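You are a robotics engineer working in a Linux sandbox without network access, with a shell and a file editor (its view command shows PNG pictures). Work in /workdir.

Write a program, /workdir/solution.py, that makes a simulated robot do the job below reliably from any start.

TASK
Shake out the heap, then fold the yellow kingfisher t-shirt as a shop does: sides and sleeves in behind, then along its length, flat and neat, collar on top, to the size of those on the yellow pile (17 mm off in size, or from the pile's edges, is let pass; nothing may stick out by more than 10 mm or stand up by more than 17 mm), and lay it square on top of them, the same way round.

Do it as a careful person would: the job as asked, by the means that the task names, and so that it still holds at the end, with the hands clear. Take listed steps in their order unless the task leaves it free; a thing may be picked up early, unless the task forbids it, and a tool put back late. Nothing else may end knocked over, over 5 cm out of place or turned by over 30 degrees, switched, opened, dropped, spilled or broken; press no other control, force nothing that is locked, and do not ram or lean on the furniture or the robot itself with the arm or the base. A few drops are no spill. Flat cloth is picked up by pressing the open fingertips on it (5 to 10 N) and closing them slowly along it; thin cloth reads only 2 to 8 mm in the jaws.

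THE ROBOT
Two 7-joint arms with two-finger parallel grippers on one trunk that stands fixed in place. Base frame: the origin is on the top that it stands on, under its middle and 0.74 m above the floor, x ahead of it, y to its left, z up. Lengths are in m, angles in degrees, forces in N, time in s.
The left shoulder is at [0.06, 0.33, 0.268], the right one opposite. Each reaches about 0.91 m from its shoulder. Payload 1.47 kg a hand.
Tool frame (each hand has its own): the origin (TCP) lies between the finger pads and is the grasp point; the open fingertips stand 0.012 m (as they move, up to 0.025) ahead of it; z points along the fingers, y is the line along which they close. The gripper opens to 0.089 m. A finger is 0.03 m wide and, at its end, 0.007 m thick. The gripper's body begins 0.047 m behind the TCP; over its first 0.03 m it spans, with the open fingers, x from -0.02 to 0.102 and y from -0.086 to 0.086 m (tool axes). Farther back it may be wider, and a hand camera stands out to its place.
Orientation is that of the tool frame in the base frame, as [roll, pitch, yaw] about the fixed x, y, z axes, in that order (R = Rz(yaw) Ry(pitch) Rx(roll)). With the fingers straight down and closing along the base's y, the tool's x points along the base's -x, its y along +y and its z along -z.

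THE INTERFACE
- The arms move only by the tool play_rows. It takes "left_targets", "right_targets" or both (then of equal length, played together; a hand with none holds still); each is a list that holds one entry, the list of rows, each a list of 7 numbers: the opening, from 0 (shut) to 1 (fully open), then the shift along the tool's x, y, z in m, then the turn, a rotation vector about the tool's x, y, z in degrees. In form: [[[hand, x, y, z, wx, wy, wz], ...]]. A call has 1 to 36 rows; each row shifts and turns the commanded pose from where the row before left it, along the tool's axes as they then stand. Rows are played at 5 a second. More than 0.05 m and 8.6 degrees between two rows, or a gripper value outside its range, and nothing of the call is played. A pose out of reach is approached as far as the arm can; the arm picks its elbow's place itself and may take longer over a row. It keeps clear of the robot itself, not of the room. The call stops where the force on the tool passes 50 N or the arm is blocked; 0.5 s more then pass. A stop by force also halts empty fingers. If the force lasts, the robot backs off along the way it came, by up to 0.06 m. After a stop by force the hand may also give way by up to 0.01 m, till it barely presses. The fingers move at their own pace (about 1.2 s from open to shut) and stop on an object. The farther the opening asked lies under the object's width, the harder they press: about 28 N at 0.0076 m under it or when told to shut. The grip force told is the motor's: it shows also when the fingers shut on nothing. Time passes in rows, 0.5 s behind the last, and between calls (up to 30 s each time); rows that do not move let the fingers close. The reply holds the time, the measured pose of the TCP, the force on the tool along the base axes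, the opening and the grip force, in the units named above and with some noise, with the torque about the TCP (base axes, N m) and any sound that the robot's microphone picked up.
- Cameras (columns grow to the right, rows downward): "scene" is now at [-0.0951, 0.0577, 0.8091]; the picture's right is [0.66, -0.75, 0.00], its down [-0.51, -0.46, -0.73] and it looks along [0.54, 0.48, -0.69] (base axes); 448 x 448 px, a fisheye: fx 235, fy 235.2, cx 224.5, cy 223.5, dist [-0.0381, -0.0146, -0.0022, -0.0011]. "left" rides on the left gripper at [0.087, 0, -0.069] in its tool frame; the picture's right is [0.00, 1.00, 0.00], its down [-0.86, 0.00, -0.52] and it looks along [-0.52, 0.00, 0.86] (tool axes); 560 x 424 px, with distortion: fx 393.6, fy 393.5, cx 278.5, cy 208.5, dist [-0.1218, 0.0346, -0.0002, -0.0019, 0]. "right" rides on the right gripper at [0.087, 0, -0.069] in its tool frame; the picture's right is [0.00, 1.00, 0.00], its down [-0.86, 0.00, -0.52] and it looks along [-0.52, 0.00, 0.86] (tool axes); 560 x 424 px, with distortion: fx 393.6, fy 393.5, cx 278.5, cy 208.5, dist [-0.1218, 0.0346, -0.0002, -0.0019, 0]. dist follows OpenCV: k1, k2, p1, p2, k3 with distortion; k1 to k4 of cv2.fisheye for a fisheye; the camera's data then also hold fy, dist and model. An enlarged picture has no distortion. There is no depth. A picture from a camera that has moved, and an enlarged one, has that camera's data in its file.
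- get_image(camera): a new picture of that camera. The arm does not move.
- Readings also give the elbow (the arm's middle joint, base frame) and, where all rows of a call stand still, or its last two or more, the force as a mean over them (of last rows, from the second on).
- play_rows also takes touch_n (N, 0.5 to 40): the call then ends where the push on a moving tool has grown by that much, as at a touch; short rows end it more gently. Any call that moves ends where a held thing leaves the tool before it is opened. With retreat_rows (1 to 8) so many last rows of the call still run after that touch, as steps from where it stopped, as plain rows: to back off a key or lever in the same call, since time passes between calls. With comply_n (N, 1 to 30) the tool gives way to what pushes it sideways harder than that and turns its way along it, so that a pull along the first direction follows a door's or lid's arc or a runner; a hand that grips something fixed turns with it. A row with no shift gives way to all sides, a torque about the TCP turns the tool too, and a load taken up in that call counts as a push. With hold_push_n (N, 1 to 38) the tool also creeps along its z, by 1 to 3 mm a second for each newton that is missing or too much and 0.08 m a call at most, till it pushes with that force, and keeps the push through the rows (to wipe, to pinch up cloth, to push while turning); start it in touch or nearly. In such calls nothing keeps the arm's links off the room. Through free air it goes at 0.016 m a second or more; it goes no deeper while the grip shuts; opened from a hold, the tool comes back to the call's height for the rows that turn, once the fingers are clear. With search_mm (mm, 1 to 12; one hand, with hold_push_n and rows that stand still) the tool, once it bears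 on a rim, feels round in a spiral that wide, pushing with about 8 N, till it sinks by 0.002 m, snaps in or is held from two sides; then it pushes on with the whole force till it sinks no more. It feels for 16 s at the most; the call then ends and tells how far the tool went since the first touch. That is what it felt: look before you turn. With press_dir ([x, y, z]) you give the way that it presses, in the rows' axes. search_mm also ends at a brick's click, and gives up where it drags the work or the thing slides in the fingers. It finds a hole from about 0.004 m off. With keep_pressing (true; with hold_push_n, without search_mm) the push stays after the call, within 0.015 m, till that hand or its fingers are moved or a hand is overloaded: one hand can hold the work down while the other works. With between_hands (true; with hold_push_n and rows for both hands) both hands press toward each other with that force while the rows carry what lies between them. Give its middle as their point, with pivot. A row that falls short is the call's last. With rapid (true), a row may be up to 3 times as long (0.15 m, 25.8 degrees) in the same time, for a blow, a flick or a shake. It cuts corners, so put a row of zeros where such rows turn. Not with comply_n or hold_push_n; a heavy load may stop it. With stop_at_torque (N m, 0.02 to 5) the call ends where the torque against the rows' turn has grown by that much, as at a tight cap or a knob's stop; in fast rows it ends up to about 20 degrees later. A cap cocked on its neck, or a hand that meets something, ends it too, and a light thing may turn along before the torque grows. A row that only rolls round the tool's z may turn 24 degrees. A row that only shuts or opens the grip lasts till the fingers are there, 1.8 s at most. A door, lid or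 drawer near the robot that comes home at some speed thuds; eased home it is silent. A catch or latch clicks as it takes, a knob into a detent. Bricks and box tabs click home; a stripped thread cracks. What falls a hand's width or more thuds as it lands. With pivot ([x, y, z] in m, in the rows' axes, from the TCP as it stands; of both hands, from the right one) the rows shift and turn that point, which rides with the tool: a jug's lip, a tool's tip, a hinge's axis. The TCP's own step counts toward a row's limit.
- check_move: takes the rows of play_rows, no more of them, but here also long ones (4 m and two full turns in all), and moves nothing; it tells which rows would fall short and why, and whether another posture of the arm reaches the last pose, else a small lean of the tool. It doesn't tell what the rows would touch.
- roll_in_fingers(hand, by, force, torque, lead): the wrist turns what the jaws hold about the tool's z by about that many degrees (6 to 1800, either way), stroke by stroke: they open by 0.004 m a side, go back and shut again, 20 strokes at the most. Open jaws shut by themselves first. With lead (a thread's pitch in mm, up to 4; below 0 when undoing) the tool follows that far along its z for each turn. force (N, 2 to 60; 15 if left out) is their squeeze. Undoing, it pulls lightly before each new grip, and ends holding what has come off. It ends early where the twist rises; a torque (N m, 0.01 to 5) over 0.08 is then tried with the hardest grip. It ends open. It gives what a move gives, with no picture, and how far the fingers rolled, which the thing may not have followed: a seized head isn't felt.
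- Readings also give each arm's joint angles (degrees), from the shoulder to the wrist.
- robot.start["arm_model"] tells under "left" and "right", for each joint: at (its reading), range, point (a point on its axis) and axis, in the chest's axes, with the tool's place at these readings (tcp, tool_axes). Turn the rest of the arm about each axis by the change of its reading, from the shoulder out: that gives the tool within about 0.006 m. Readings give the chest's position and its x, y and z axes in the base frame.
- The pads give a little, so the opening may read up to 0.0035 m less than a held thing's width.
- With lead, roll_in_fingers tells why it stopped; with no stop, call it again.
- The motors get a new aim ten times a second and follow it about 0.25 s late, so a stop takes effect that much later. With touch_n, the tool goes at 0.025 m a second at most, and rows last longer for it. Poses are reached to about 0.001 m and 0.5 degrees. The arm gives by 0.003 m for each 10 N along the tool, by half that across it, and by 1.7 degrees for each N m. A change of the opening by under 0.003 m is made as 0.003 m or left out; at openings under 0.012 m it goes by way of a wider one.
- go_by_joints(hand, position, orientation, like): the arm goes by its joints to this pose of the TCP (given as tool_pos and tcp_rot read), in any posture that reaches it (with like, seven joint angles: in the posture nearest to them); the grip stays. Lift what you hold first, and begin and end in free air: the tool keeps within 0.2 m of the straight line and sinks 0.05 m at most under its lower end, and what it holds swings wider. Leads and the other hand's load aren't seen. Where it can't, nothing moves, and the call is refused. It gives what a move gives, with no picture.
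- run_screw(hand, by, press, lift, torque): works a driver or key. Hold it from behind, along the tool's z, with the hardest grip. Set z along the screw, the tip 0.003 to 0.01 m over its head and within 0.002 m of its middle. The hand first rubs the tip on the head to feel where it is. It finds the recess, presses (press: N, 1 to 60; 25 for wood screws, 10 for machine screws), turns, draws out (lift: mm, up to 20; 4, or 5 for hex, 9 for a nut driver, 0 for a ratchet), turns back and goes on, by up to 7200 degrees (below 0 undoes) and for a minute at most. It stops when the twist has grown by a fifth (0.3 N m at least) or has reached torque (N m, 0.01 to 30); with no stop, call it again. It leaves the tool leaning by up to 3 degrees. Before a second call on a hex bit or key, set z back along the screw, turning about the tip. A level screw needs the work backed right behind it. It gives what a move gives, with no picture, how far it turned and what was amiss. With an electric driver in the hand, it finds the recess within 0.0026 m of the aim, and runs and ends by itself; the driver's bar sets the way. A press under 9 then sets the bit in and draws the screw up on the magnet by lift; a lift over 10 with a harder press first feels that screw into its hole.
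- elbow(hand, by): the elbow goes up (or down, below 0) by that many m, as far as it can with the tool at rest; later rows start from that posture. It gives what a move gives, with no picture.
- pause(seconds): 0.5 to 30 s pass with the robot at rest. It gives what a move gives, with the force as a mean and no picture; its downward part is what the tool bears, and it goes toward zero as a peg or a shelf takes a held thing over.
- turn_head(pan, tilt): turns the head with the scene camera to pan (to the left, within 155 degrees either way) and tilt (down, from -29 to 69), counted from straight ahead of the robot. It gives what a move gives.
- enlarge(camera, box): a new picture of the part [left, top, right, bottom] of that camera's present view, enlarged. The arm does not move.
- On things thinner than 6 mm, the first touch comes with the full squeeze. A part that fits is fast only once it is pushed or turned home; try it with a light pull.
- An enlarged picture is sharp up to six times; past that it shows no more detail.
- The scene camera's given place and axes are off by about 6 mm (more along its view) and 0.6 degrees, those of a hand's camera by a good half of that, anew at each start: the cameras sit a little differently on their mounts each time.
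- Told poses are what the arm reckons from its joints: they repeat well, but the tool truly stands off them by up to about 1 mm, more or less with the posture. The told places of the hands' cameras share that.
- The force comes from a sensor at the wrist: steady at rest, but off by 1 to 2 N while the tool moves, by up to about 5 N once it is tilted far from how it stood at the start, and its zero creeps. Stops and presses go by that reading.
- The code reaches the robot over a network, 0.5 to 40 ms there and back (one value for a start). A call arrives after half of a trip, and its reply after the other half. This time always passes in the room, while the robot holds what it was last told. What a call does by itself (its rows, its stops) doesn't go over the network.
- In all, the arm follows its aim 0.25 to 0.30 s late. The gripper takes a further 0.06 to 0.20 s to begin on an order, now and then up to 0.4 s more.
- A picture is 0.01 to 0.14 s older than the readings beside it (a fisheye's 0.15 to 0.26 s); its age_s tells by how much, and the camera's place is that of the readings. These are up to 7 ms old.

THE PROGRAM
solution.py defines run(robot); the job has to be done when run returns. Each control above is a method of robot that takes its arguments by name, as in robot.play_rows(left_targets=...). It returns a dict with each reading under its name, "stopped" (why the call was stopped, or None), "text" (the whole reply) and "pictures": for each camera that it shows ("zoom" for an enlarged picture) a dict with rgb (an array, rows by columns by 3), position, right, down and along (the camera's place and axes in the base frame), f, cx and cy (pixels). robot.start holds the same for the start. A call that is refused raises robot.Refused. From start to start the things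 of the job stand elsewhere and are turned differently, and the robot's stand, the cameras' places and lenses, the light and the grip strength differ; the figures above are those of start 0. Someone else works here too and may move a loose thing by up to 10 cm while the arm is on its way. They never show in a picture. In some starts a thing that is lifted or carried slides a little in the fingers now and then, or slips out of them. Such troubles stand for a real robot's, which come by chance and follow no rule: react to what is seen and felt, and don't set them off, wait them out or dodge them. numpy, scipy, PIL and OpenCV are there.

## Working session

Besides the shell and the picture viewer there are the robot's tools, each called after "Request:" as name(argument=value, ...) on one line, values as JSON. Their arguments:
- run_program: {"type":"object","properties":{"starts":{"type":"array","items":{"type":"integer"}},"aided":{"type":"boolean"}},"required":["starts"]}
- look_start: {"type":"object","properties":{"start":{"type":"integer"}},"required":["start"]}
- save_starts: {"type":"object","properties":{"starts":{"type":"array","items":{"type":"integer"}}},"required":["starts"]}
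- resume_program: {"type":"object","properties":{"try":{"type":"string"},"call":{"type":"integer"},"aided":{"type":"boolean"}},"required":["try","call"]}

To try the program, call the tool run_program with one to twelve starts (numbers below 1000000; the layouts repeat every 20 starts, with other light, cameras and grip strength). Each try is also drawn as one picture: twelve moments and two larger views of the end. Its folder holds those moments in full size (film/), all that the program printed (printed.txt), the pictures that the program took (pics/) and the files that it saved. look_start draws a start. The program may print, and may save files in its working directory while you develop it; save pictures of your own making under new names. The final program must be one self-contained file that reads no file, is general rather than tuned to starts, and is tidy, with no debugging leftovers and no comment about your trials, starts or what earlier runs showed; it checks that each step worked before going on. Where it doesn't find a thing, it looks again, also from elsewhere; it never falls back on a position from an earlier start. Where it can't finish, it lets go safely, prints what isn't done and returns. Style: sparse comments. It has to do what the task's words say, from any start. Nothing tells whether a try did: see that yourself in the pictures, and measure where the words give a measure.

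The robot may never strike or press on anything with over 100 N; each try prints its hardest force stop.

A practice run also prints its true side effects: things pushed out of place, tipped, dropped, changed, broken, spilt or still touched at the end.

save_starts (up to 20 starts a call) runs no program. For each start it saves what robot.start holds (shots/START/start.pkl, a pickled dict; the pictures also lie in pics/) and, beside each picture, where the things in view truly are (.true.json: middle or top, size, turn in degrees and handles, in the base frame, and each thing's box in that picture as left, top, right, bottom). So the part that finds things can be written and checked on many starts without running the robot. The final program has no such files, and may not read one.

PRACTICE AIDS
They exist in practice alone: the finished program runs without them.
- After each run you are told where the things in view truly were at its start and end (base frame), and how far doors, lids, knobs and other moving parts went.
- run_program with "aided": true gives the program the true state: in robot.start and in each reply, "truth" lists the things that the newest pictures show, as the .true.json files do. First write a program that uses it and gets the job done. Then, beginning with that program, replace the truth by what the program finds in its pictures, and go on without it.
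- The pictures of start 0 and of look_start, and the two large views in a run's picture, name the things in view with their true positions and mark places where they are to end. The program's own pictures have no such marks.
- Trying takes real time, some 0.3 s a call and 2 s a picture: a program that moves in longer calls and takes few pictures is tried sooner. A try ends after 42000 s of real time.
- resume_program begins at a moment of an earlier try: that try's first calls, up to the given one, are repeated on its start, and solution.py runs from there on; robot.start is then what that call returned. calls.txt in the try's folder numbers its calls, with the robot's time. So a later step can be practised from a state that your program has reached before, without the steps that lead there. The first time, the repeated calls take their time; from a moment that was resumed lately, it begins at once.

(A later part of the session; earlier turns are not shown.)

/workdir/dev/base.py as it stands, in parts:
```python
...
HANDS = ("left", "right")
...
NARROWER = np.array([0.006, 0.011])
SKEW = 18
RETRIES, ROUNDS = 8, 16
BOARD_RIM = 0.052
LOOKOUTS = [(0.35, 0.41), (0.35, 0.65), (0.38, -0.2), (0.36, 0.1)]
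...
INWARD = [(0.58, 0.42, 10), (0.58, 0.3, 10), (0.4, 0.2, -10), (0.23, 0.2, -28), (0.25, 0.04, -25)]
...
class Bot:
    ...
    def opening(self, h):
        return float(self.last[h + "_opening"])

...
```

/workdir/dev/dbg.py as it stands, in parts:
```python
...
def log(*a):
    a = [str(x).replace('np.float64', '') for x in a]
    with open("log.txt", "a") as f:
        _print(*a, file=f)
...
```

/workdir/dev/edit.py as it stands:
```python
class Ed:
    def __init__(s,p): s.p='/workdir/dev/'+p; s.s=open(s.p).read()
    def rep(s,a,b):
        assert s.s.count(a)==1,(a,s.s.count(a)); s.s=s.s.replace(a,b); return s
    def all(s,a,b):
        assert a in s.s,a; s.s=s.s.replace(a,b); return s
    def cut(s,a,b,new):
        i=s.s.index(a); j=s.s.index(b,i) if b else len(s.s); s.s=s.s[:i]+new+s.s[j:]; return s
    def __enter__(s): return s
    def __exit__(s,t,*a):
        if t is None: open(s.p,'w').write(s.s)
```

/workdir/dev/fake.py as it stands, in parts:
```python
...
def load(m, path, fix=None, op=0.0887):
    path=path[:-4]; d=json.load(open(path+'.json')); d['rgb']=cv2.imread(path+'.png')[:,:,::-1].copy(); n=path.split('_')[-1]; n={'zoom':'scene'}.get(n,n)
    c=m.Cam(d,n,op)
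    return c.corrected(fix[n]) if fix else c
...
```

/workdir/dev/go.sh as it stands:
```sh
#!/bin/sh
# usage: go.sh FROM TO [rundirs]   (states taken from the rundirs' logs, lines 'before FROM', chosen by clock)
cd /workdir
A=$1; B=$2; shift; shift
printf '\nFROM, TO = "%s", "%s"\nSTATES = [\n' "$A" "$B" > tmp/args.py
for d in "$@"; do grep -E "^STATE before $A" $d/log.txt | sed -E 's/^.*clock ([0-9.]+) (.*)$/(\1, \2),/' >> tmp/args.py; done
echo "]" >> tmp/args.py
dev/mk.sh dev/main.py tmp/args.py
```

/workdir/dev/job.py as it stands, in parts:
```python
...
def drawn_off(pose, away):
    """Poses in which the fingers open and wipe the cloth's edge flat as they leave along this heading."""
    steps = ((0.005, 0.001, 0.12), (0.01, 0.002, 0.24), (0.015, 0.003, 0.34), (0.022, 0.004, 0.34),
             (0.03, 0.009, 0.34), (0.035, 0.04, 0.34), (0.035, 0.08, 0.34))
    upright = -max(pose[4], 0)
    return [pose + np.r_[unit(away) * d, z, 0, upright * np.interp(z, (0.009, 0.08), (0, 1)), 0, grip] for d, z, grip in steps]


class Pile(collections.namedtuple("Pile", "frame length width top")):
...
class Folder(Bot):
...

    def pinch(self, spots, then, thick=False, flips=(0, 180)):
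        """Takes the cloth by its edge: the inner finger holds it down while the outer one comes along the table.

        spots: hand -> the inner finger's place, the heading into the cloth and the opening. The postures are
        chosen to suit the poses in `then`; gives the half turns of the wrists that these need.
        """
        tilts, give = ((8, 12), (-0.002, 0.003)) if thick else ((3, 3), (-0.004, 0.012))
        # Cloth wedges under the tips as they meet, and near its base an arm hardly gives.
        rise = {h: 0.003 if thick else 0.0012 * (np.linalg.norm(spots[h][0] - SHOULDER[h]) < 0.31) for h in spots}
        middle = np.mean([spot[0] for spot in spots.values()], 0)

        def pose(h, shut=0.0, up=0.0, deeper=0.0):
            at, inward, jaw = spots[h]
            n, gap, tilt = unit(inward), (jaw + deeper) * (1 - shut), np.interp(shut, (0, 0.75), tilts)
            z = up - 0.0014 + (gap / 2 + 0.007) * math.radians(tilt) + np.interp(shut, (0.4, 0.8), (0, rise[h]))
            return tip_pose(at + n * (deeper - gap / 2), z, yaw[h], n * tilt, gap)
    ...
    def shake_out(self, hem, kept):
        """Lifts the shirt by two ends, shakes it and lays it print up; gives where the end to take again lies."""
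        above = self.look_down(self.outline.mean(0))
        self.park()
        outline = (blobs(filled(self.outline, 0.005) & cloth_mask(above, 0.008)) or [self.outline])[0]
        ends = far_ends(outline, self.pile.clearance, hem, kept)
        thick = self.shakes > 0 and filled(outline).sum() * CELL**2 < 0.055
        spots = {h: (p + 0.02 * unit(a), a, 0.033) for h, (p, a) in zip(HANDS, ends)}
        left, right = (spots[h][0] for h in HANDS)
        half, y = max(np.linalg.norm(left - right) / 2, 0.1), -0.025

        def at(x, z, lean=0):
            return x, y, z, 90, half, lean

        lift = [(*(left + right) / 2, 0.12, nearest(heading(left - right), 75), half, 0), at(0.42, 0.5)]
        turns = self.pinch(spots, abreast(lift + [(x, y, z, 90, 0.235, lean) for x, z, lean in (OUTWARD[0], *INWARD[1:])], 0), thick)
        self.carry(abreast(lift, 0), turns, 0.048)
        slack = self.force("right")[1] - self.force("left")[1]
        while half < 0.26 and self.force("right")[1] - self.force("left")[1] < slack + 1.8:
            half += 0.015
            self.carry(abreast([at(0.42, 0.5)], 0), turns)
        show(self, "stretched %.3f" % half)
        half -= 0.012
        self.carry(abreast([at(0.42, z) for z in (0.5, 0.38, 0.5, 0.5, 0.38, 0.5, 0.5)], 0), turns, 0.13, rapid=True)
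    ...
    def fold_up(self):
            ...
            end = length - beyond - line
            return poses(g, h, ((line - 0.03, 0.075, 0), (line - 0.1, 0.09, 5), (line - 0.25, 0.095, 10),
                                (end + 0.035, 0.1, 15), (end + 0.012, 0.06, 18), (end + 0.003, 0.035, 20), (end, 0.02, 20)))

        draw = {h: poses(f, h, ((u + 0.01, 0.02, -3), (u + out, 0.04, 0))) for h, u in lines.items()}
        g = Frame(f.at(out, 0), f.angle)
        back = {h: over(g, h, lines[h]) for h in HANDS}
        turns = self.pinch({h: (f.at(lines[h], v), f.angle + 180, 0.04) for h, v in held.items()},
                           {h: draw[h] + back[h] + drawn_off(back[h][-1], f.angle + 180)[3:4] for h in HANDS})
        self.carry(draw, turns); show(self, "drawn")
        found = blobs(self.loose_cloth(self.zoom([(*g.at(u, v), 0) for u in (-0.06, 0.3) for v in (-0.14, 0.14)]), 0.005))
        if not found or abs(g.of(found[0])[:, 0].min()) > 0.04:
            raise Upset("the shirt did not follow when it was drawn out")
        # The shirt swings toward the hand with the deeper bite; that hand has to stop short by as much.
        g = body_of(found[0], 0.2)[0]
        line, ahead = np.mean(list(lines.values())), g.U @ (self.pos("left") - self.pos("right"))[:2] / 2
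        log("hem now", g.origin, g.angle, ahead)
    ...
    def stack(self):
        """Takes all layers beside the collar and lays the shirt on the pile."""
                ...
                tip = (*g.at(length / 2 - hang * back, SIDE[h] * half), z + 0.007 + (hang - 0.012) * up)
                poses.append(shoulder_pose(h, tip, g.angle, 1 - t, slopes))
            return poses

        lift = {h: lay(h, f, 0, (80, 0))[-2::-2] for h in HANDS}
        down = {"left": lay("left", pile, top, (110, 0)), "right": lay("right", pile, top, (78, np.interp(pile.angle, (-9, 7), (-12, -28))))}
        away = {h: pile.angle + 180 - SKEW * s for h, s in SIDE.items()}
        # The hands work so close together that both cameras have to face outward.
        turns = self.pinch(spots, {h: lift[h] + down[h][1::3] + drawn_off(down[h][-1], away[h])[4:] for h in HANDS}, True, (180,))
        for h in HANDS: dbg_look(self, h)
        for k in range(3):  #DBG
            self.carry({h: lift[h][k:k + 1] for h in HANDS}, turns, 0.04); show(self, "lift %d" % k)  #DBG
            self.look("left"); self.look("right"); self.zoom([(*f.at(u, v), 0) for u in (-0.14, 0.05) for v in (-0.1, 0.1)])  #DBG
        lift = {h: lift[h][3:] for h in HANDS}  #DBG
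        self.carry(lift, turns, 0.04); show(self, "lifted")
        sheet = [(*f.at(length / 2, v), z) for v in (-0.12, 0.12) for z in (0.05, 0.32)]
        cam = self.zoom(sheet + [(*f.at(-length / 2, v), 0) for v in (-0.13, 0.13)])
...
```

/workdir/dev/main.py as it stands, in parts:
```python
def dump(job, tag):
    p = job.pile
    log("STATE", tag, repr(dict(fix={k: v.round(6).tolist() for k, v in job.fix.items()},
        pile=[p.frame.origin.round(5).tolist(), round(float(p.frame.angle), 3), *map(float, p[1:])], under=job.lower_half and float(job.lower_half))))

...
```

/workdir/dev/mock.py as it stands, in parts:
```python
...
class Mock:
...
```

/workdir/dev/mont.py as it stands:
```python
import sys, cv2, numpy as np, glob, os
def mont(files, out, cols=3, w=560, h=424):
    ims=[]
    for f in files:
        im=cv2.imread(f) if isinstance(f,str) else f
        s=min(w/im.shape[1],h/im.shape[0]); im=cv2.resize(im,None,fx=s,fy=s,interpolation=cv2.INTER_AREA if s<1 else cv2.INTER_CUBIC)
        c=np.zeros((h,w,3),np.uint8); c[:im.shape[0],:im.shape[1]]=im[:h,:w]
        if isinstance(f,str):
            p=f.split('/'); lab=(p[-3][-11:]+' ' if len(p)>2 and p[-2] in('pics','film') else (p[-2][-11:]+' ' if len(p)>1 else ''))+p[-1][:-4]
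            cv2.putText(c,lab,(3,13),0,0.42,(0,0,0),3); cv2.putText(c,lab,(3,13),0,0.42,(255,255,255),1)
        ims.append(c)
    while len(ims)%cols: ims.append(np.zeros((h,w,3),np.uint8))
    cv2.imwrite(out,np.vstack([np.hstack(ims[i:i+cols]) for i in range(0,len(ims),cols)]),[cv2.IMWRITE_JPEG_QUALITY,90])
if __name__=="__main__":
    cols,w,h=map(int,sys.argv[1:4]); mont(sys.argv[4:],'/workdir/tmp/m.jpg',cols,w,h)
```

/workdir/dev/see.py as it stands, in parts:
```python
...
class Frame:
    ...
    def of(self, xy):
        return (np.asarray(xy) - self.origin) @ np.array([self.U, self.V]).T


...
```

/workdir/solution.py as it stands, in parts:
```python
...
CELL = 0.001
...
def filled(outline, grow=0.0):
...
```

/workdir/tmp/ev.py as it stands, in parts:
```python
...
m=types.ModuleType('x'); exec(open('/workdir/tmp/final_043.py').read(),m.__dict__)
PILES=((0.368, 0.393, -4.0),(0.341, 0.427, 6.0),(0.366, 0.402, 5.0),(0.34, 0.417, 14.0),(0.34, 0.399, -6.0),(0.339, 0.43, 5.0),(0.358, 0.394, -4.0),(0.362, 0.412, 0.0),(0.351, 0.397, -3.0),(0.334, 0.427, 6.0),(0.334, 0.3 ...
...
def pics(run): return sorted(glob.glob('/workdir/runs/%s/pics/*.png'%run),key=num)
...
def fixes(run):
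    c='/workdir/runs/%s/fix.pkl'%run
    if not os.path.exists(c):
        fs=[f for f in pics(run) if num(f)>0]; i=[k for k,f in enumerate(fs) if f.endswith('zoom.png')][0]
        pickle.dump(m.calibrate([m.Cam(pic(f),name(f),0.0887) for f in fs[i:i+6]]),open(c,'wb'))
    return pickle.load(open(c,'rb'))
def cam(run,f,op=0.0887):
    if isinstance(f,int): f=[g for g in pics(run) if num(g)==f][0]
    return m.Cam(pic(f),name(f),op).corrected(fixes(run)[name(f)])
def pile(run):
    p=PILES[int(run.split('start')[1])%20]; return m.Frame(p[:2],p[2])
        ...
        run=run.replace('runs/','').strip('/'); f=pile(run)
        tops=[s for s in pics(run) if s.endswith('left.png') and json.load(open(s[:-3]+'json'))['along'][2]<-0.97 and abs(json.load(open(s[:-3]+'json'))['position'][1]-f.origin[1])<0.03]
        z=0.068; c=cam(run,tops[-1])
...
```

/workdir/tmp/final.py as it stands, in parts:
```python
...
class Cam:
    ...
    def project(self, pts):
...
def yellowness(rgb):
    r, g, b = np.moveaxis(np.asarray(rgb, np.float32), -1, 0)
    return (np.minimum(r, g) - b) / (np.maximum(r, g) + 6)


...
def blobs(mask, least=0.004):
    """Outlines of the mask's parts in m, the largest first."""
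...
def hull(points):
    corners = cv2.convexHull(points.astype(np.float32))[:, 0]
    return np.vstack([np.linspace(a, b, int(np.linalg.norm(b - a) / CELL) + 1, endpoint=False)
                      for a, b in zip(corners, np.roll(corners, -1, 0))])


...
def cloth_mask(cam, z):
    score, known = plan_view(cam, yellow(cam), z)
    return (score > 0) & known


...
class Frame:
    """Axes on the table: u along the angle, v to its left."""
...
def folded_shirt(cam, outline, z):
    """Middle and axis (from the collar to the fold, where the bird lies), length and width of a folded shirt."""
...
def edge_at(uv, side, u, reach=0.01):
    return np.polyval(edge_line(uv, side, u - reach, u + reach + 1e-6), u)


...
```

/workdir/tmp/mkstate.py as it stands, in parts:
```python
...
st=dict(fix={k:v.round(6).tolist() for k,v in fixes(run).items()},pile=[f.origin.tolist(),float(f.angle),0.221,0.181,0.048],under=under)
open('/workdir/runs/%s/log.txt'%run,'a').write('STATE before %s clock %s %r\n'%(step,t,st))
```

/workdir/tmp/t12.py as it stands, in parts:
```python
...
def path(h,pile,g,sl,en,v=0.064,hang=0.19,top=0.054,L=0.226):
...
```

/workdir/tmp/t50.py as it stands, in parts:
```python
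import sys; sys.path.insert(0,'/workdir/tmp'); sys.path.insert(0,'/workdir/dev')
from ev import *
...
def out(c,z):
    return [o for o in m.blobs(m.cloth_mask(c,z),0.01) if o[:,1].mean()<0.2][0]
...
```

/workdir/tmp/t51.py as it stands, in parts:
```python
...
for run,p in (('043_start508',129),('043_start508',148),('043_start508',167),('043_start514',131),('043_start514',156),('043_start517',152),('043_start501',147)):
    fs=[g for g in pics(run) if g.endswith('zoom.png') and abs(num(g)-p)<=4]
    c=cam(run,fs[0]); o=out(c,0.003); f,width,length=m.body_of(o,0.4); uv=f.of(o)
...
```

View /workdir/tmp/m.jpg

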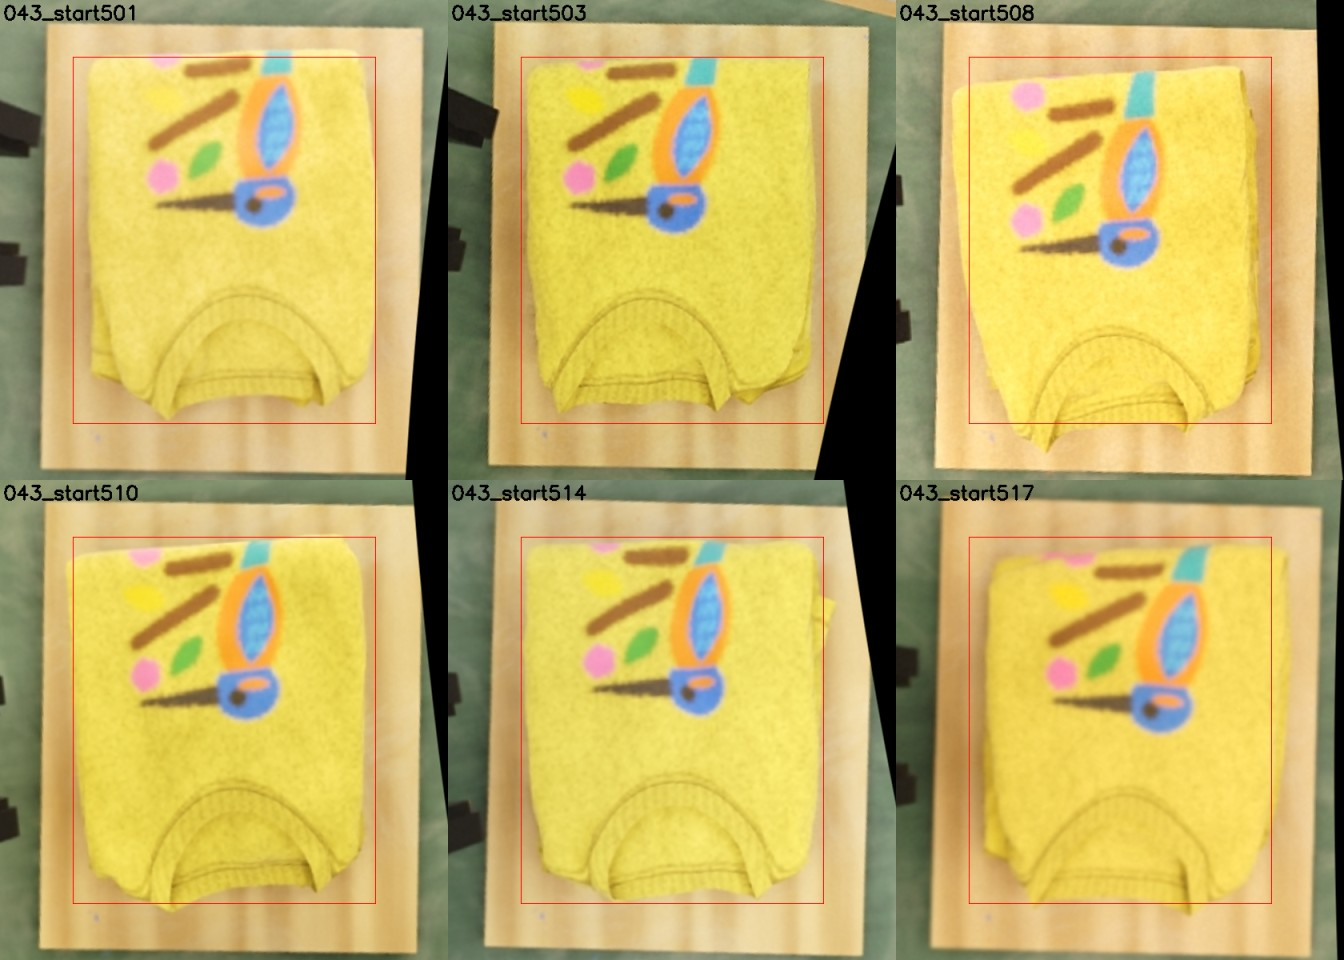

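```bash
cd /workdir && cat > tmp/t53.py <<'EOF'
import re,glob,sys,numpy as np,ast
sys.path.insert(0,'/workdir/tmp')
from ev import m,PILES
for run in sorted(sum((glob.glob('/workdir/runs/%s*'%a) for a in sys.argv[1:]),[])):
    L=open(run+'/log.txt').read().split('\n')
    p=PILES[int(run.split('start')[1])%20]; pf=m.Frame(p[:2],p[2])
    k=[i for i,l in enumerate(L) if l.startswith('package')]
    if not k or not any(l.startswith('## laid') for l in L): continue
    k=k[-1]; g=re.match(r'package \[\s*(\S+)\s+(\S+)\s*\] (\S+) (\S+) (\S+)',L[k]); f=m.Frame((float(g[1]),float(g[2])),float(g[3]))
    print(run[-12:],L[k],L[k+1][-30:])
    for i,l in enumerate(L[k:],k):
        tag=l.split()[1] if l.startswith('## ') else ''
        if tag in('pressed','shut','laid','released','end'):
            T=re.match(r'\s+T (\[\[.*\]\]) neck (\[.*?\])',L[i+3])
            if not T: continue
            pts=np.array(ast.literal_eval(T[1])+[ast.literal_eval(T[2])]); fr=f if tag in('pressed','shut') else pf
            print('   %-8s'%tag,' '.join('(%4.0f %4.0f %3.0f)'%(*(1000*fr.of(q[:2])),q[2]*1000) for q in pts))
EOF
python3 tmp/t53.py 041 042
```

```text
041_start401 package [0.3478 0.0104] -0.0 0.2038 0.2256 28378 line 0.04496250904502838
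   pressed  ( -75  -11   7) ( -89   43   5) (  52   -2   9) ( -26    9   6) (-108    3   4)
   shut     ( -73  -11   7) ( -87   42   5) (  52   -3   9) ( -25    9   6) (-104    3  14)
   laid     ( -71  -10  64) ( -81   37  70) (  57    4  62) (  -1   10  67) ( -99    3  77)
   released ( -71  -11  64) ( -91   37  65) (  57    5  61) (  -1    9  68) (-109    1  57)
   end      ( -71  -11  64) ( -91   37  65) (  57    5  61) (  -1    9  68) (-109    1  57)
   end      ( -71  -11  61) ( -88   35  64) (  56    4  59) (   2   13  64) (-108    0  56)
041_start406 package [ 0.3431 -0.0249] -8.5 0.1948 0.2233 09924 line 0.04579381141650993
   pressed  ( -77  -12   8) ( -86   37   7) (  43  -30   7) ( -16   46  16) (-109   -3  10)
   shut     ( -77  -11  11) ( -79   36   8) (  42  -31   7) ( -16   45  16) ( -97   -4  27)
   laid     ( -59  -10  66) ( -78   32  64) (  52  -27  59) (  36   43  66) ( -97   -4  75)
   released ( -61  -11  67) ( -86   34  66) (  51  -27  59) (  33   43  66) (-105   -7  59)
   end      ( -61  -11  67) ( -86   34  66) (  51  -27  59) (  33   43  66) (-105   -7  59)
   end      ( -63  -13  66) ( -85   35  64) (  49  -25  59) (  33   43  66) (-101  -11  56)
041_start409 package [ 0.3429 -0.0341] -1.3 0.1897 0.2252 69604 line 0.04803062688546961
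   pressed  ( -81  -15  11) ( -86   27  10) (  43   17  10) (  -4   48  25) (-110   -0   9)
   shut     ( -79  -14  11) ( -82   24  10) (  42   17  10) (  -5   48  24) ( -88    3  33)
   laid     ( -75  -15  67) ( -87   28  70) (  49   14  62) (  10   41  77) ( -99   -4  78)
   released ( -77  -16  66) ( -91   26  68) (  50   13  62) (  12   40  80) (-106   -3  56)
   end      ( -77  -16  66) ( -91   26  68) (  50   13  62) (  12   40  80) (-106   -3  56)
   end      ( -75  -17  64) ( -91   25  68) (  48   12  59) (  11   41  74) (-106   -4  55)
041_start413 package [ 0.3455 -0.0173] -3.2 0.1862 0.2191 24867 line 0.04200000000000001
   pressed  ( -81  -12  13) ( -90   23  12) (  35  -17  10) ( -11   60  20) (-108   -5  15)
   shut     ( -79  -11  15) ( -87   26  14) (  34  -17  10) ( -10   60  21) ( -84   -4  33)
   laid     ( -67   -6  63) ( -85   24  69) (  42  -16  64) (  35   43  69) ( -92   -3  80)
   released ( -67   -6  64) ( -88   21  66) (  42  -16  64) (  34   43  70) (-103   -2  60)
   end      ( -67   -6  64) ( -88   21  66) (  42  -16  64) (  34   43  70) (-103   -2  60)
   end      ( -66   -6  64) ( -89   22  67) (  43  -16  62) (  34   43  69) (-100   -4  60)
041_start414 package [ 0.3441 -0.0219] -5.5 0.1918 0.225 88436 line 0.05141865254958844
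   pressed  ( -84  -16   7) ( -88   31   9) (  12  -17   5) (  -4   41  23) (-110   -9  13)
   shut     ( -83  -18  10) ( -82   32  17) (  11  -16   5) (  -3   41  23) ( -71   -9  33)
   laid     ( -75  -16  63) ( -77   30  78) (  14  -17  58) (  44   23  74) ( -65  -11  82)
   released ( -75  -16  62) ( -92   30  62) (  13  -17  58) (  44   24  73) (-108  -11  57)
   end      ( -75  -16  62) ( -92   30  62) (  13  -17  58) (  44   24  73) (-108  -11  57)
   end      ( -77  -14  60) ( -91   29  63) (  11  -19  59) (  46   22  69) (-104  -11  57)
042_start407 package [ 0.3449 -0.0408] 0.2 0.1804 0.222 13344 line 0.04308568612013344
   pressed  ( -85   -8  10) ( -88   18  17) (  56  -38  11) ( -28   64  14) (-109   13   8)
   shut     ( -84   -8   9) ( -87   21  14) (  55  -36  11) ( -30   64  13) (-102   14  18)
   laid     ( -79  -11  58) ( -82   21  61) (  61  -35  65) ( -23   66  66) ( -95   10  78)
   released ( -79  -11  59) ( -82   21  62) (  62  -35  65) ( -23   66  70) (-109   11  55)
   end      ( -79  -11  59) ( -82   21  62) (  62  -35  65) ( -23   66  70) (-109   11  55)
   end      ( -79  -12  58) ( -82   21  61) (  60  -33  64) ( -23   66  70) (-109   10  55)
042_start415 package [ 0.3417 -0.0266] -7.2 0.1869 0.2229 98257 line 0.04686690321259826
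   pressed  ( -79  -14   4) ( -89   30  10) (  50  -32   8) ( -14   64  18) (-107    5  13)
   shut     ( -76  -10   4) ( -86   31   9) (  50  -32   8) ( -13   64  17) (-101    8  22)
   laid     ( -64   -7  58) ( -84   30  58) (  59  -31  64) (  14   53  68) (-103    5  66)
   released ( -64   -8  58) ( -82   28  61) (  59  -31  64) (  12   52  70) (-108   -1  55)
   end      ( -64   -8  58) ( -82   28  61) (  59  -31  64) (  12   52  70) (-108   -1  55)
   end      ( -65  -10  57) ( -81   29  61) (  59  -30  62) (  12   53  69) (-105   -4  55)
042_start416 package [ 0.343  -0.0019] -8.9 0.1865 0.2206 9601 line 0.048828645550496014
   pressed  ( -75   -9   9) ( -83   33  15) (  29  -44   9) (  18   50  22) (-107    5  12)
   shut     ( -76   -7  10) ( -76   35  17) (  27  -43  10) (  15   50  21) ( -89    9  27)
   laid     ( -62  -11  63) ( -81   30  68) (  33  -44  63) (  25   45  78) ( -92    8  81)
   released ( -61  -10  64) ( -84   28  66) (  33  -44  63) (  27   47  78) (-109    4  55)
   end      ( -61  -10  64) ( -84   28  66) (  33  -44  63) (  27   47  78) (-109    4  55)
   end      ( -63  -11  62) ( -84   28  65) (  33  -43  63) (  25   48  74) (-109    2  55)
042_start418 package [ 0.3431 -0.0182] -4.7 0.1769 0.2222 14277 line 0.04437277254891428
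   pressed  ( -82   -6  13) ( -93   30  15) (  30    2  13) ( -25   53  14) (-112    2  12)
   shut     ( -81   -4  13) ( -91   31  14) (  30    2  13) ( -24   52  14) (-106    3  22)
   laid     ( -66   -1  64) ( -83   30  68) (  41   -1  66) (   7   57  67) ( -99    2  67)
   released ( -66   -1  65) ( -86   28  65) (  39    0  66) (   4   56  70) (-106    1  55)
   end      ( -66   -1  65) ( -86   28  65) (  39    0  66) (   4   56  70) (-106    1  55)
   end      ( -67   -2  63) ( -85   29  63) (  41   -0  64) (   4   57  69) (-105   -0  55)
042_start419 package [ 0.3381 -0.0432] -3.1 0.1813 0.2234 7018 line 0.056285335763970185
   pressed  ( -67  -17  15) ( -82   23  11) (  24  -58   9) ( -24   47  14) (-108    6   6)
   shut     ( -65  -15  13) ( -80   24  14) (  23  -58   9) ( -26   47  12) ( -94   13  31)
   laid     ( -53  -11  66) ( -75   23  63) (  37  -55  62) (  -6   47  66) ( -91   14  86)
   released ( -56  -11  67) ( -78   22  67) (  35  -54  62) ( -11   47  69) (-106   10  55)
   end      ( -56  -11  67) ( -78   22  67) (  35  -54  62) ( -11   47  69) (-106   10  55)
   end      ( -57  -12  65) ( -79   23  66) (  33  -53  63) ( -12   48  69) (-107    6  55)
```

```bash
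cd /workdir && cat > tmp/t54.py <<'EOF'
import sys,re,ast; sys.path.insert(0,'/workdir/tmp'); sys.path.insert(0,'/workdir/dev')
from t50 import *
def fixlog(run):
    l=[l for l in open('/workdir/runs/%s/log.txt'%run) if l.startswith('STATE')][-1]
    st=ast.literal_eval(l[l.index('{'):]); pickle.dump({k:np.array(v) for k,v in st['fix'].items()},open('/workdir/runs/%s/fix.pkl'%run,'wb'))
runs=[r.split('/')[-1] for a in sys.argv[1:] for r in sorted(glob.glob('/workdir/runs/%s*'%a))]
ims=[]
for run in runs:
    if run[-3:] in('411','417'): continue
    if run<'043': fixlog(run)
    zs=[g for g in pics(run) if g.endswith('zoom.png')]
    pk,hv,hg=zs[-4],zs[-3],zs[-2]
    c=cam(run,pk); f,length,width=m.folded_shirt(c,m.hull(out(c,0.01)),0.01)
    c=cam(run,hg); res=0.0005
    z,v=np.meshgrid(np.arange(0.33,0.0,-res),np.arange(0.14,-0.14,-res),indexing='ij')
    pts=np.dstack([f.origin+length/2*f.U+v[...,None]*f.V,z]); uv=c.project(pts).astype(np.float32)
    im=np.ascontiguousarray(cv2.remap(c.rgb,uv,None,cv2.INTER_LINEAR)[:,:,::-1])
    y=cv2.remap(m.yellowness(cv2.GaussianBlur(c.rgb,(0,0),1)).astype(np.float32),uv,None,cv2.INTER_LINEAR)>0.42
    y=cv2.morphologyEx(y.astype(np.uint8),cv2.MORPH_OPEN,np.ones((9,9)))>0
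    low=[z[:,0][y[:,int((0.14-vv)/res)]].min(initial=1) for vv in (0.06,0,-0.06)]
    row=int((0.33-max(low)-0.03)/res) if max(low)<0.3 else 0; side=v[0][y[row]] if y[row].any() else np.zeros(1)
    pf=pile(run)
    tops=[s for s in pics(run) if s.endswith('left.png') and json.load(open(s[:-3]+'json'))['along'][2]<-0.97 and abs(json.load(open(s[:-3]+'json'))['position'][1]-pf.origin[1])<0.03]
    ct=cam(run,tops[-1]); o=[o for o in m.blobs(m.cloth_mask(ct,0.068),0.01) if np.linalg.norm(o.mean(0)-pf.origin)<0.1][0]; q=pf.of(o)
    fold=[m.edge_at(q[:,::-1],1,vv) for vv in (0.06,0,-0.06)]
    print(run,'L %.0f'%(length*1e3),'low',np.round(np.array(low)*1e3),'mid v %.0f'%((side.max()+side.min())*500),'| fold',np.round(np.array(fold)*1e3),'mid v %.0f'%((m.edge_at(q,1,0.08)+m.edge_at(q,-1,0.08))*500),'tips %.0f %.0f'%(1e3*q[q[:,1]>0,0].min(),1e3*q[q[:,1]<0,0].min()))
    cv2.putText(im,run,(4,24),0,0.8,(0,0,0),2); ims.append(im)
mont.mont(ims,'/workdir/tmp/m.jpg',6,320,377)
EOF
python3 tmp/t54.py 041 042 043
```

```text
041_start401 L 226 low [102.  98. 101.] mid v -1 | fold [110. 112. 111.] mid v -1 tips -119 -111
041_start406 L 223 low [104. 101. 103.] mid v -1 | fold [110. 118. 120.] mid v 2 tips -112 -103
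041_start409 L 225 low [110. 107. 112.] mid v 1 | fold [113. 116. 116.] mid v -2 tips -114 -108
041_start413 L 219 low [112. 106. 107.] mid v -3 | fold [116. 112. 111.] mid v -6 tips -106 -105
041_start414 L 225 low [112. 100.  94.] mid v 0 | fold [110. 116. 117.] mid v -1 tips -115 -106
042_start407 L 222 low [106. 112. 139.] mid v 1 | fold [113. 111. 111.] mid v 2 tips -113 -115
042_start415 L 223 low [114. 109. 108.] mid v -1 | fold [110. 113. 116.] mid v -1 tips -119 -108
042_start416 L 221 low [ 95.  97. 126.] mid v -1 | fold [108. 110. 110.] mid v -2 tips -118 -113
042_start418 L 222 low [109.  99.  99.] mid v -2 | fold [112. 113. 113.] mid v -2 tips -115 -109
042_start419 L 223 low [104. 109. 125.] mid v 6 | fold [ 99. 116. 118.] mid v 6 tips -118 -113
043_start501 L 222 low [ 95.  95. 109.] mid v -2 | fold [115. 117. 119.] mid v -2 tips -112 -105
043_start503 L 220 low [108. 121. 142.] mid v -2 | fold [109. 114. 114.] mid v 2 tips -108 -107
043_start508 L 222 low [ 88.  92. 101.] mid v -1 | fold [ 87. 105. 108.] mid v 11 tips -133 -121
043_start510 L 226 low [104.  98.  96.] mid v 2 | fold [101. 110. 116.] mid v 6 tips -120 -108
043_start514 L 218 low [121. 107. 111.] mid v -9 | fold [110. 113. 112.] mid v -2 tips -114 -111
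043_start517 L 224 low [36. 14. 40.] mid v -20 | fold [103. 107. 110.] mid v -12 tips -117 -122
```

View /workdir/tmp/m.jpg

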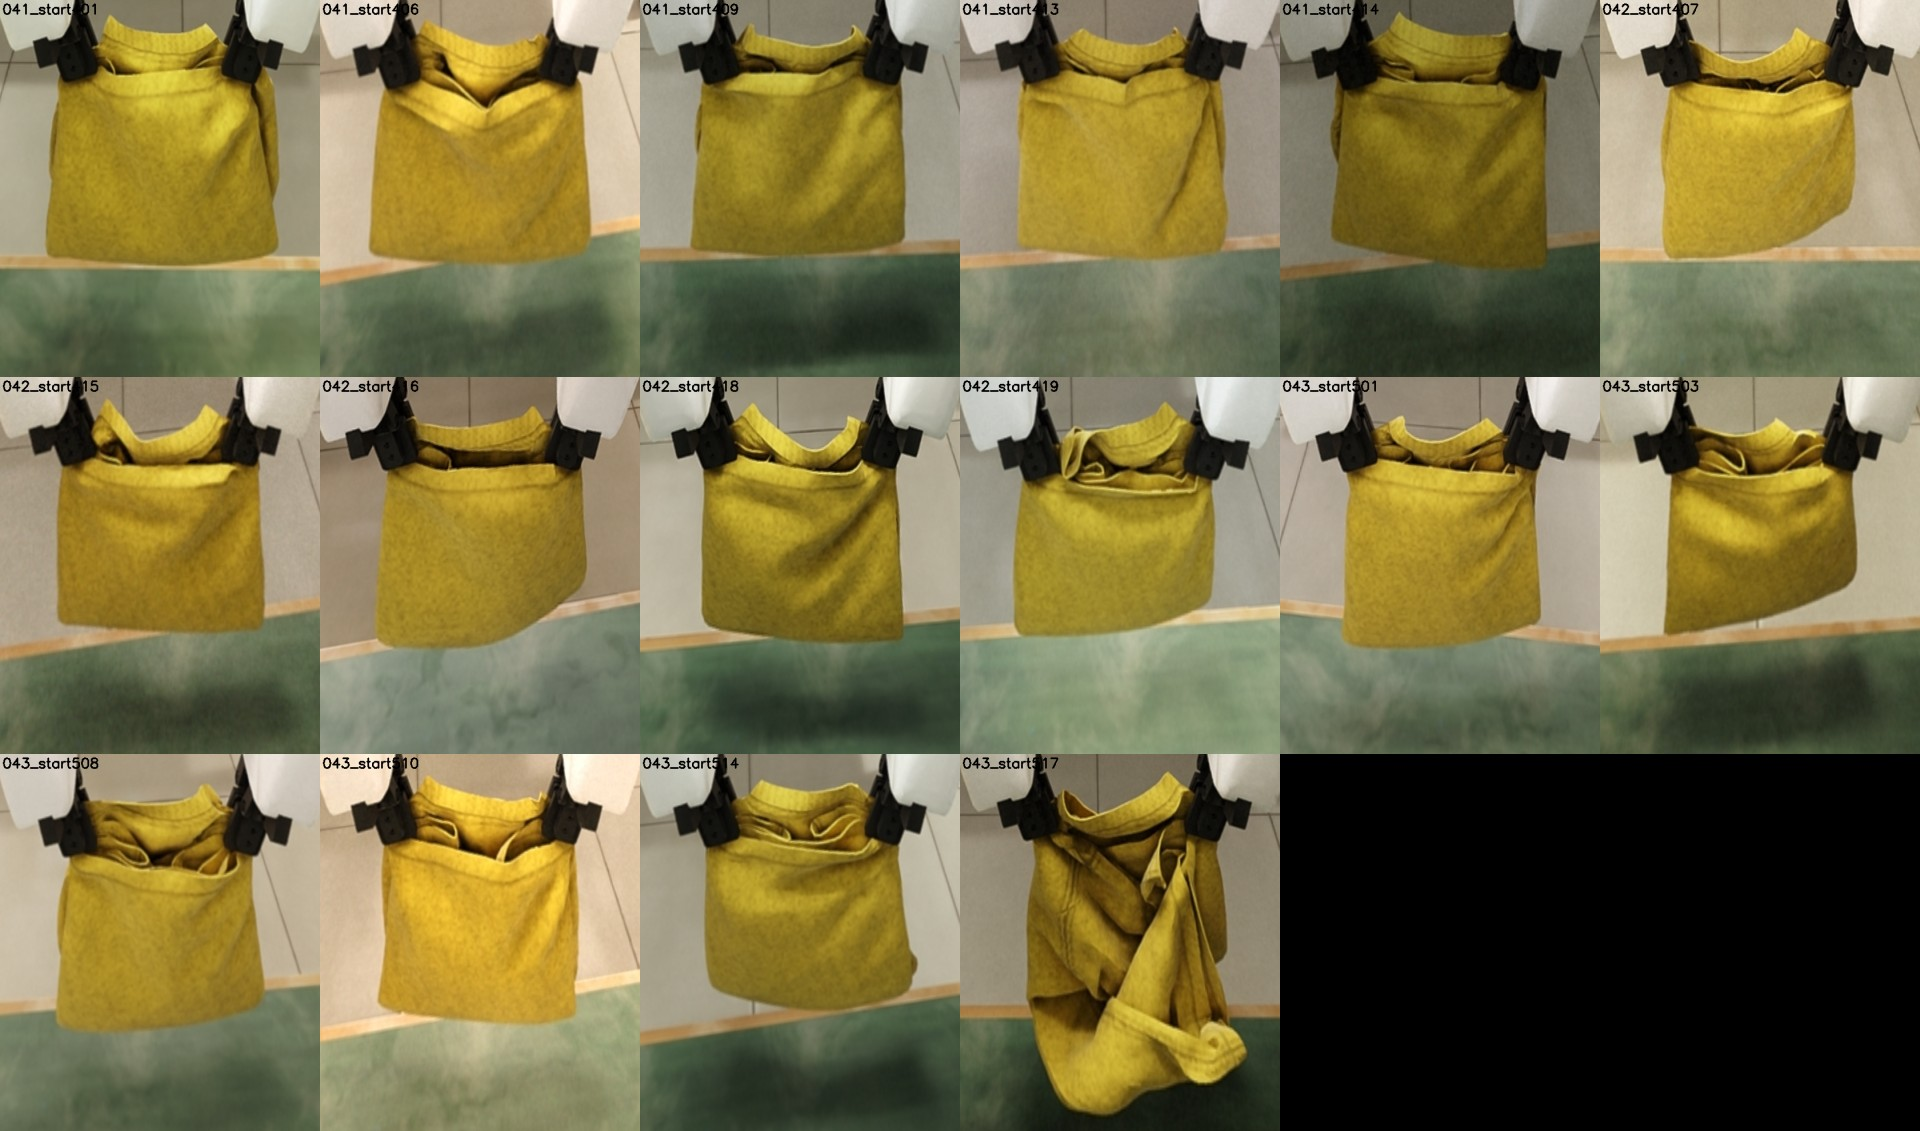

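```bash
cd /workdir && cat tmp/t46.py; cat dev/mock.py; nproc
```

```text
import sys; sys.path.insert(0,'/workdir/tmp')
import re,types,itertools,multiprocessing as mp
import numpy as np
src=open('/workdir/solution.py').read()
from t20 import *
class Done(Exception): pass
def build(ls,rs,tw):
    s=src.replace('(110, 0)',str(ls)).replace('(78, -30)',str(rs)).replace('(-50, -25, 0, 25, 50, 75)',str(tw))
    mod=types.ModuleType('x'); exec(s,mod.__dict__); mod.show=lambda *a,**k:None; mod.dbg_look=lambda *a:0
    return mod
PK=((0.345,-0.013,-8),(0.345,-0.041,0),(0.348,0.01,0),(0.341,-0.04,-10))
PL=((0.335,0.407,0),(0.34,0.417,14),(0.338,0.41,-9),(0.349,0.413,-7),(0.335,0.426,6),(0.3356,0.391,6.4))
def one(a):
    mod=build(*a); res=[]
    for pk in PK:
        row=[]
        for pl in PL:
            out=[]
            mod.log=lambda *x: out.append(x[1]) if x[0]=='   rooms' else None
            j=mod.Folder(Mock()); j.pile=mod.Pile(mod.Frame(pl[:2],pl[2]),0.22,0.18,0.047); j.lower_half=0.21
            j.find_pile=lambda:0; j.survey=lambda z=0: None; j.outline=np.array([[0.3,0],[0.4,0],[0.4,0.1]]); j.look_down=lambda *a: None
            mod.folded_shirt=lambda *a: (mod.Frame(pk[:2],pk[2]),0.223,0.185)
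            def jumps(p): raise Done
            j.park=lambda *a: None; j.jumps=jumps
            try: j.stack()
            except (Done,mod.Upset): pass
            row.append(out[0])
        res.append(row)
    return a,np.array(res)
if __name__=='__main__':
    T0=(-50,-25,0,25,50,75); T1=(-50,-37,-25,-12,0,12,25,50,75)
    opts=[((110,0),(78,-30),T1),((110,0),(78,-20),T0),((110,0),(78,-10),T0),((110,0),(78,-20),T1),((110,0),(78,-10),T1),((110,0),(78,0),T1),((110,10),(78,-10),T1),((110,10),(78,0),T1),((110,20),(78,0),T1)]
    with mp.Pool(4) as p:
        for a,r in p.imap(one,opts):
            print(a[0],a[1],len(a[2]))
            for k,n in enumerate(('L','R','gap')): print('   ',n,(r[...,k].min(0)*1000).round().astype(int).tolist())
import sys,glob,json,pickle,cv2,numpy as np; sys.path.insert(0,'/workdir/dev')
import fake
from scipy.spatial.transform import Rotation as Rot
def pic(path):
    d=json.load(open(path[:-4]+'.json')); d['rgb']=cv2.imread(path)[:,:,::-1].copy(); return d
class Mock:
    class Refused(Exception): pass
    def __init__(s):
        s.start=pickle.load(open('/workdir/shots/0/start.pkl','rb')); s.r={k:v for k,v in s.start.items() if k!='pictures'}; s.scene=None; s.hand=None; s.rows=0; s.t=0
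    def reply(s): return dict(s.r,stopped=None,text='',pictures={},clock=s.t)
    def settle(s,h,p,o,like):
        m=fake.sol() if not hasattr(s,'arms') else None
        if m: s.arms={k:m.Arm(k,s.start['arm_model'][k],np.array(s.start['chest position'])) for k in m.HANDS}
        return s.arms[h].toward(np.array([like],float),np.array(p),Rot.from_euler('xyz',o,degrees=True).as_matrix()[None],20)[0][0].tolist()
    def turn_head(s,**k): return s.reply()
    def go_by_joints(s,hand,position,orientation,like):
        s.r[hand+'_tool_pos']=list(position); s.r[hand+'_tcp_rot']=list(orientation); s.r[hand+'_joint angles']=s.settle(hand,position,orientation,like); return s.reply()
    def play_rows(s,rapid=False,**k):
        ns=set()
        for h in ('left','right'):
            if h+'_targets' not in k: continue
            rows=k[h+'_targets'][0]; assert 1<=len(rows)<=36; ns.add(len(rows))
            p=np.array(s.r[h+'_tool_pos'],float); R=Rot.from_euler('xyz',s.r[h+'_tcp_rot'],degrees=True)
            for r in rows:
                assert np.linalg.norm(r[1:4])<=0.05*(3 if rapid else 1) and np.linalg.norm(r[4:])<=8.6*(3 if rapid else 1) and 0<=r[0]<=1,r
                p=p+R.apply(r[1:4]); R=R*Rot.from_rotvec(r[4:],degrees=True); assert p[2]>0.012,p
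                if not hasattr(s,'arms'):
                    m=fake.sol(); s.arms={k:m.Arm(k,s.start['arm_model'][k],np.array(s.start['chest position'])) for k in m.HANDS}
                A=s.arms[h]; q,miss=A.toward(np.array([s.r[h+'_joint angles']],float),p,R.as_matrix()[None],4); s.r[h+'_joint angles']=q[0].tolist()
                el=A.balls(q)[0,3,0]; lim=np.minimum(q-A.range[:,0],A.range[:,1]-q)[0]
                if el<-0.118 or miss[0]>0.002 or lim.min()<2: print('   !',h,'t=%.1f'%s.t,p.round(3),'elbow %.3f miss %.3f'%(el,miss[0]),q[0].round())
            s.r[h+'_tool_pos']=p.tolist(); s.r[h+'_tcp_rot']=R.as_euler('xyz',degrees=True).tolist(); s.r[h+'_opening']=max(0.003,r[0]*0.0887)
        assert len(ns)==1; s.t+=0.2*ns.pop()+0.5
        return s.reply()
    def get_image(s,camera):
        return dict(s.reply(),pictures={camera:pic(s.scene if camera=='scene' else s.hand.pop(0) if len(s.hand)>1 else s.hand[0])})
    def enlarge(s,camera,box): return dict(s.reply(),pictures={'zoom':pic(s.scene)})
2
```

```bash
cd /workdir && cp tmp/job_043.py dev/job.py && python3 - <<'EOF'
import sys; sys.path.insert(0,'/workdir/dev')
from edit import Ed
with Ed('base.py') as e:
    e.rep('SKEW = 18\n','SKEW = 18\nTHIN, LAYERED, HEAPED, FOLDED = (3, 3), (4, 10), (8, 12), (10, 18)\n')
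with Ed('job.py') as e:
    e.rep('def pinch(self, spots, then, thick=False, flips=(0, 180)):','def pinch(self, spots, then, tilts=THIN, flips=(0, 180)):')
    e.rep('''        spots: hand -> the inner finger's place, the heading into the cloth and the opening. The postures are
        chosen to suit the poses in `then`; gives the half turns of the wrists that these need.
        """
        tilts, give = ((8, 12), (-0.002, 0.003)) if thick else ((3, 3), (-0.004, 0.012))
''','''        spots: hand -> the inner finger's place, the heading into the cloth and the opening. The tilts, open and
        shut, keep the outer finger on the table while the inner one rides on the cloth. The postures are chosen
        to suit the poses in `then`; gives the half turns of the wrists that these need.
        """
        thick = tilts in (HEAPED, FOLDED)
        give = (-0.002, 0.003) if thick else (-0.004, 0.012)
''')
    e.rep("thick = self.shakes > 0 and filled(outline).sum() * CELL**2 < 0.055","tilts = HEAPED if self.shakes and filled(outline).sum() * CELL**2 < 0.055 else THIN")
    e.rep("*INWARD[1:])], 0), thick)","*INWARD[1:])], 0), tilts)")
    e.rep("drawn_off(back[h][-1], f.angle + 180)[3:4] for h in HANDS})","drawn_off(back[h][-1], f.angle + 180)[3:4] for h in HANDS}, LAYERED)")
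    e.rep("for h in HANDS}, True, (180,))","for h in HANDS}, FOLDED, (180,))")
EOF
dev/go.sh spread views
cat > tmp/t55.py <<'EOF'
import sys; sys.path.insert(0,'/workdir/tmp')
import re,types,itertools,multiprocessing as mp
import numpy as np
src=open('/workdir/solution.py').read()
from t20 import *
class Done(Exception): pass
PL=((0.368, 0.393, -4.0),(0.34, 0.417, 14.0),(0.339, 0.43, 5.0),(0.334, 0.391, -6.0),(0.337, 0.412, -9.0),(0.335, 0.392, 7.0))
def one(a):
    x,tilts=a
    mod=types.ModuleType('x'); exec(src,mod.__dict__); mod.show=lambda *a,**k:None; mod.dbg_look=lambda *a:0; mod.FOLDED=tilts
    res=[]
    for pk in ((x,-0.013,-8),(x,-0.041,0),(x,0.017,5),(x-0.01,-0.066,-4),(x-0.005,-0.047,-9)):
        row=[]
        for pl in PL:
            out=[]
            mod.log=lambda *x: out.append(x[1]) if x[0]=='   rooms' else None
            j=mod.Folder(Mock()); j.pile=mod.Pile(mod.Frame(pl[:2],pl[2]),0.22,0.18,0.047); j.lower_half=0.21
            j.find_pile=lambda:0; j.survey=lambda z=0: None; j.outline=np.array([[0.3,0],[0.4,0],[0.4,0.1]]); j.look_down=lambda *a: None
            mod.folded_shirt=lambda *a: (mod.Frame(pk[:2],pk[2]),0.223,0.185)
            def jumps(p): raise Done
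            j.park=lambda *a: None; j.jumps=jumps
            try: j.stack()
            except (Done,mod.Upset): pass
            row.append(out[0])
        res.append(row)
    return a,np.array(res)
if __name__=='__main__':
    with mp.Pool(2) as p:
        for a,r in p.imap(one,eval(sys.argv[1])):
            print(a)
            for k,n in enumerate(('L','R','gap')): print('   ',n,'by pile',(r[...,k].min(0)*1000).round().astype(int).tolist(),'by package',(r[...,k].min(1)*1000).round().astype(int).tolist())
EOF
time python3 tmp/t55.py "[(0.345,(8,12)),(0.345,(10,18)),(0.37,(10,18)),(0.39,(10,18))]"
```

```text
(0.345, (8, 12))
    L by pile [11, 6, 11, 11, 11, 9] by package [9, 10, 9, 6, 9]
    R by pile [1, 1, 1, 1, 1, 1] by package [4, 4, 6, 1, 2]
    gap by pile [31, 43, 33, 12, 7, 39] by package [7, 11, 10, 11, 11]
(0.345, (10, 18))
    L by pile [-1, 6, 11, 11, 11, 9] by package [9, 6, 9, 8, -1]
    R by pile [1, 1, 1, 1, 1, 1] by package [3, 3, 4, 1, 1]
    gap by pile [33, 44, 33, 12, 7, 39] by package [7, 11, 11, 11, 11]
(0.37, (10, 18))
    L by pile [-4, 7, 10, 10, 10, 8] by package [7, 12, 5, -4, 10]
    R by pile [5, 5, 5, 1, 1, 5] by package [2, 2, 2, 1, 1]
    gap by pile [16, 47, 31, 12, 7, 39] by package [9, 11, 11, 11, 7]
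(0.39, (10, 18))
    L by pile [-2, 7, 7, 7, 7, 7] by package [7, -2, 11, 16, 11]
    R by pile [5, 5, 5, 0, 0, 5] by package [1, 1, 0, 0, 0]
    gap by pile [13, 47, 24, 12, 2, 39] by package [4, 9, 11, 5, 2]
real	0m6.644s
user	0m12.598s
sys	0m0.207s
```

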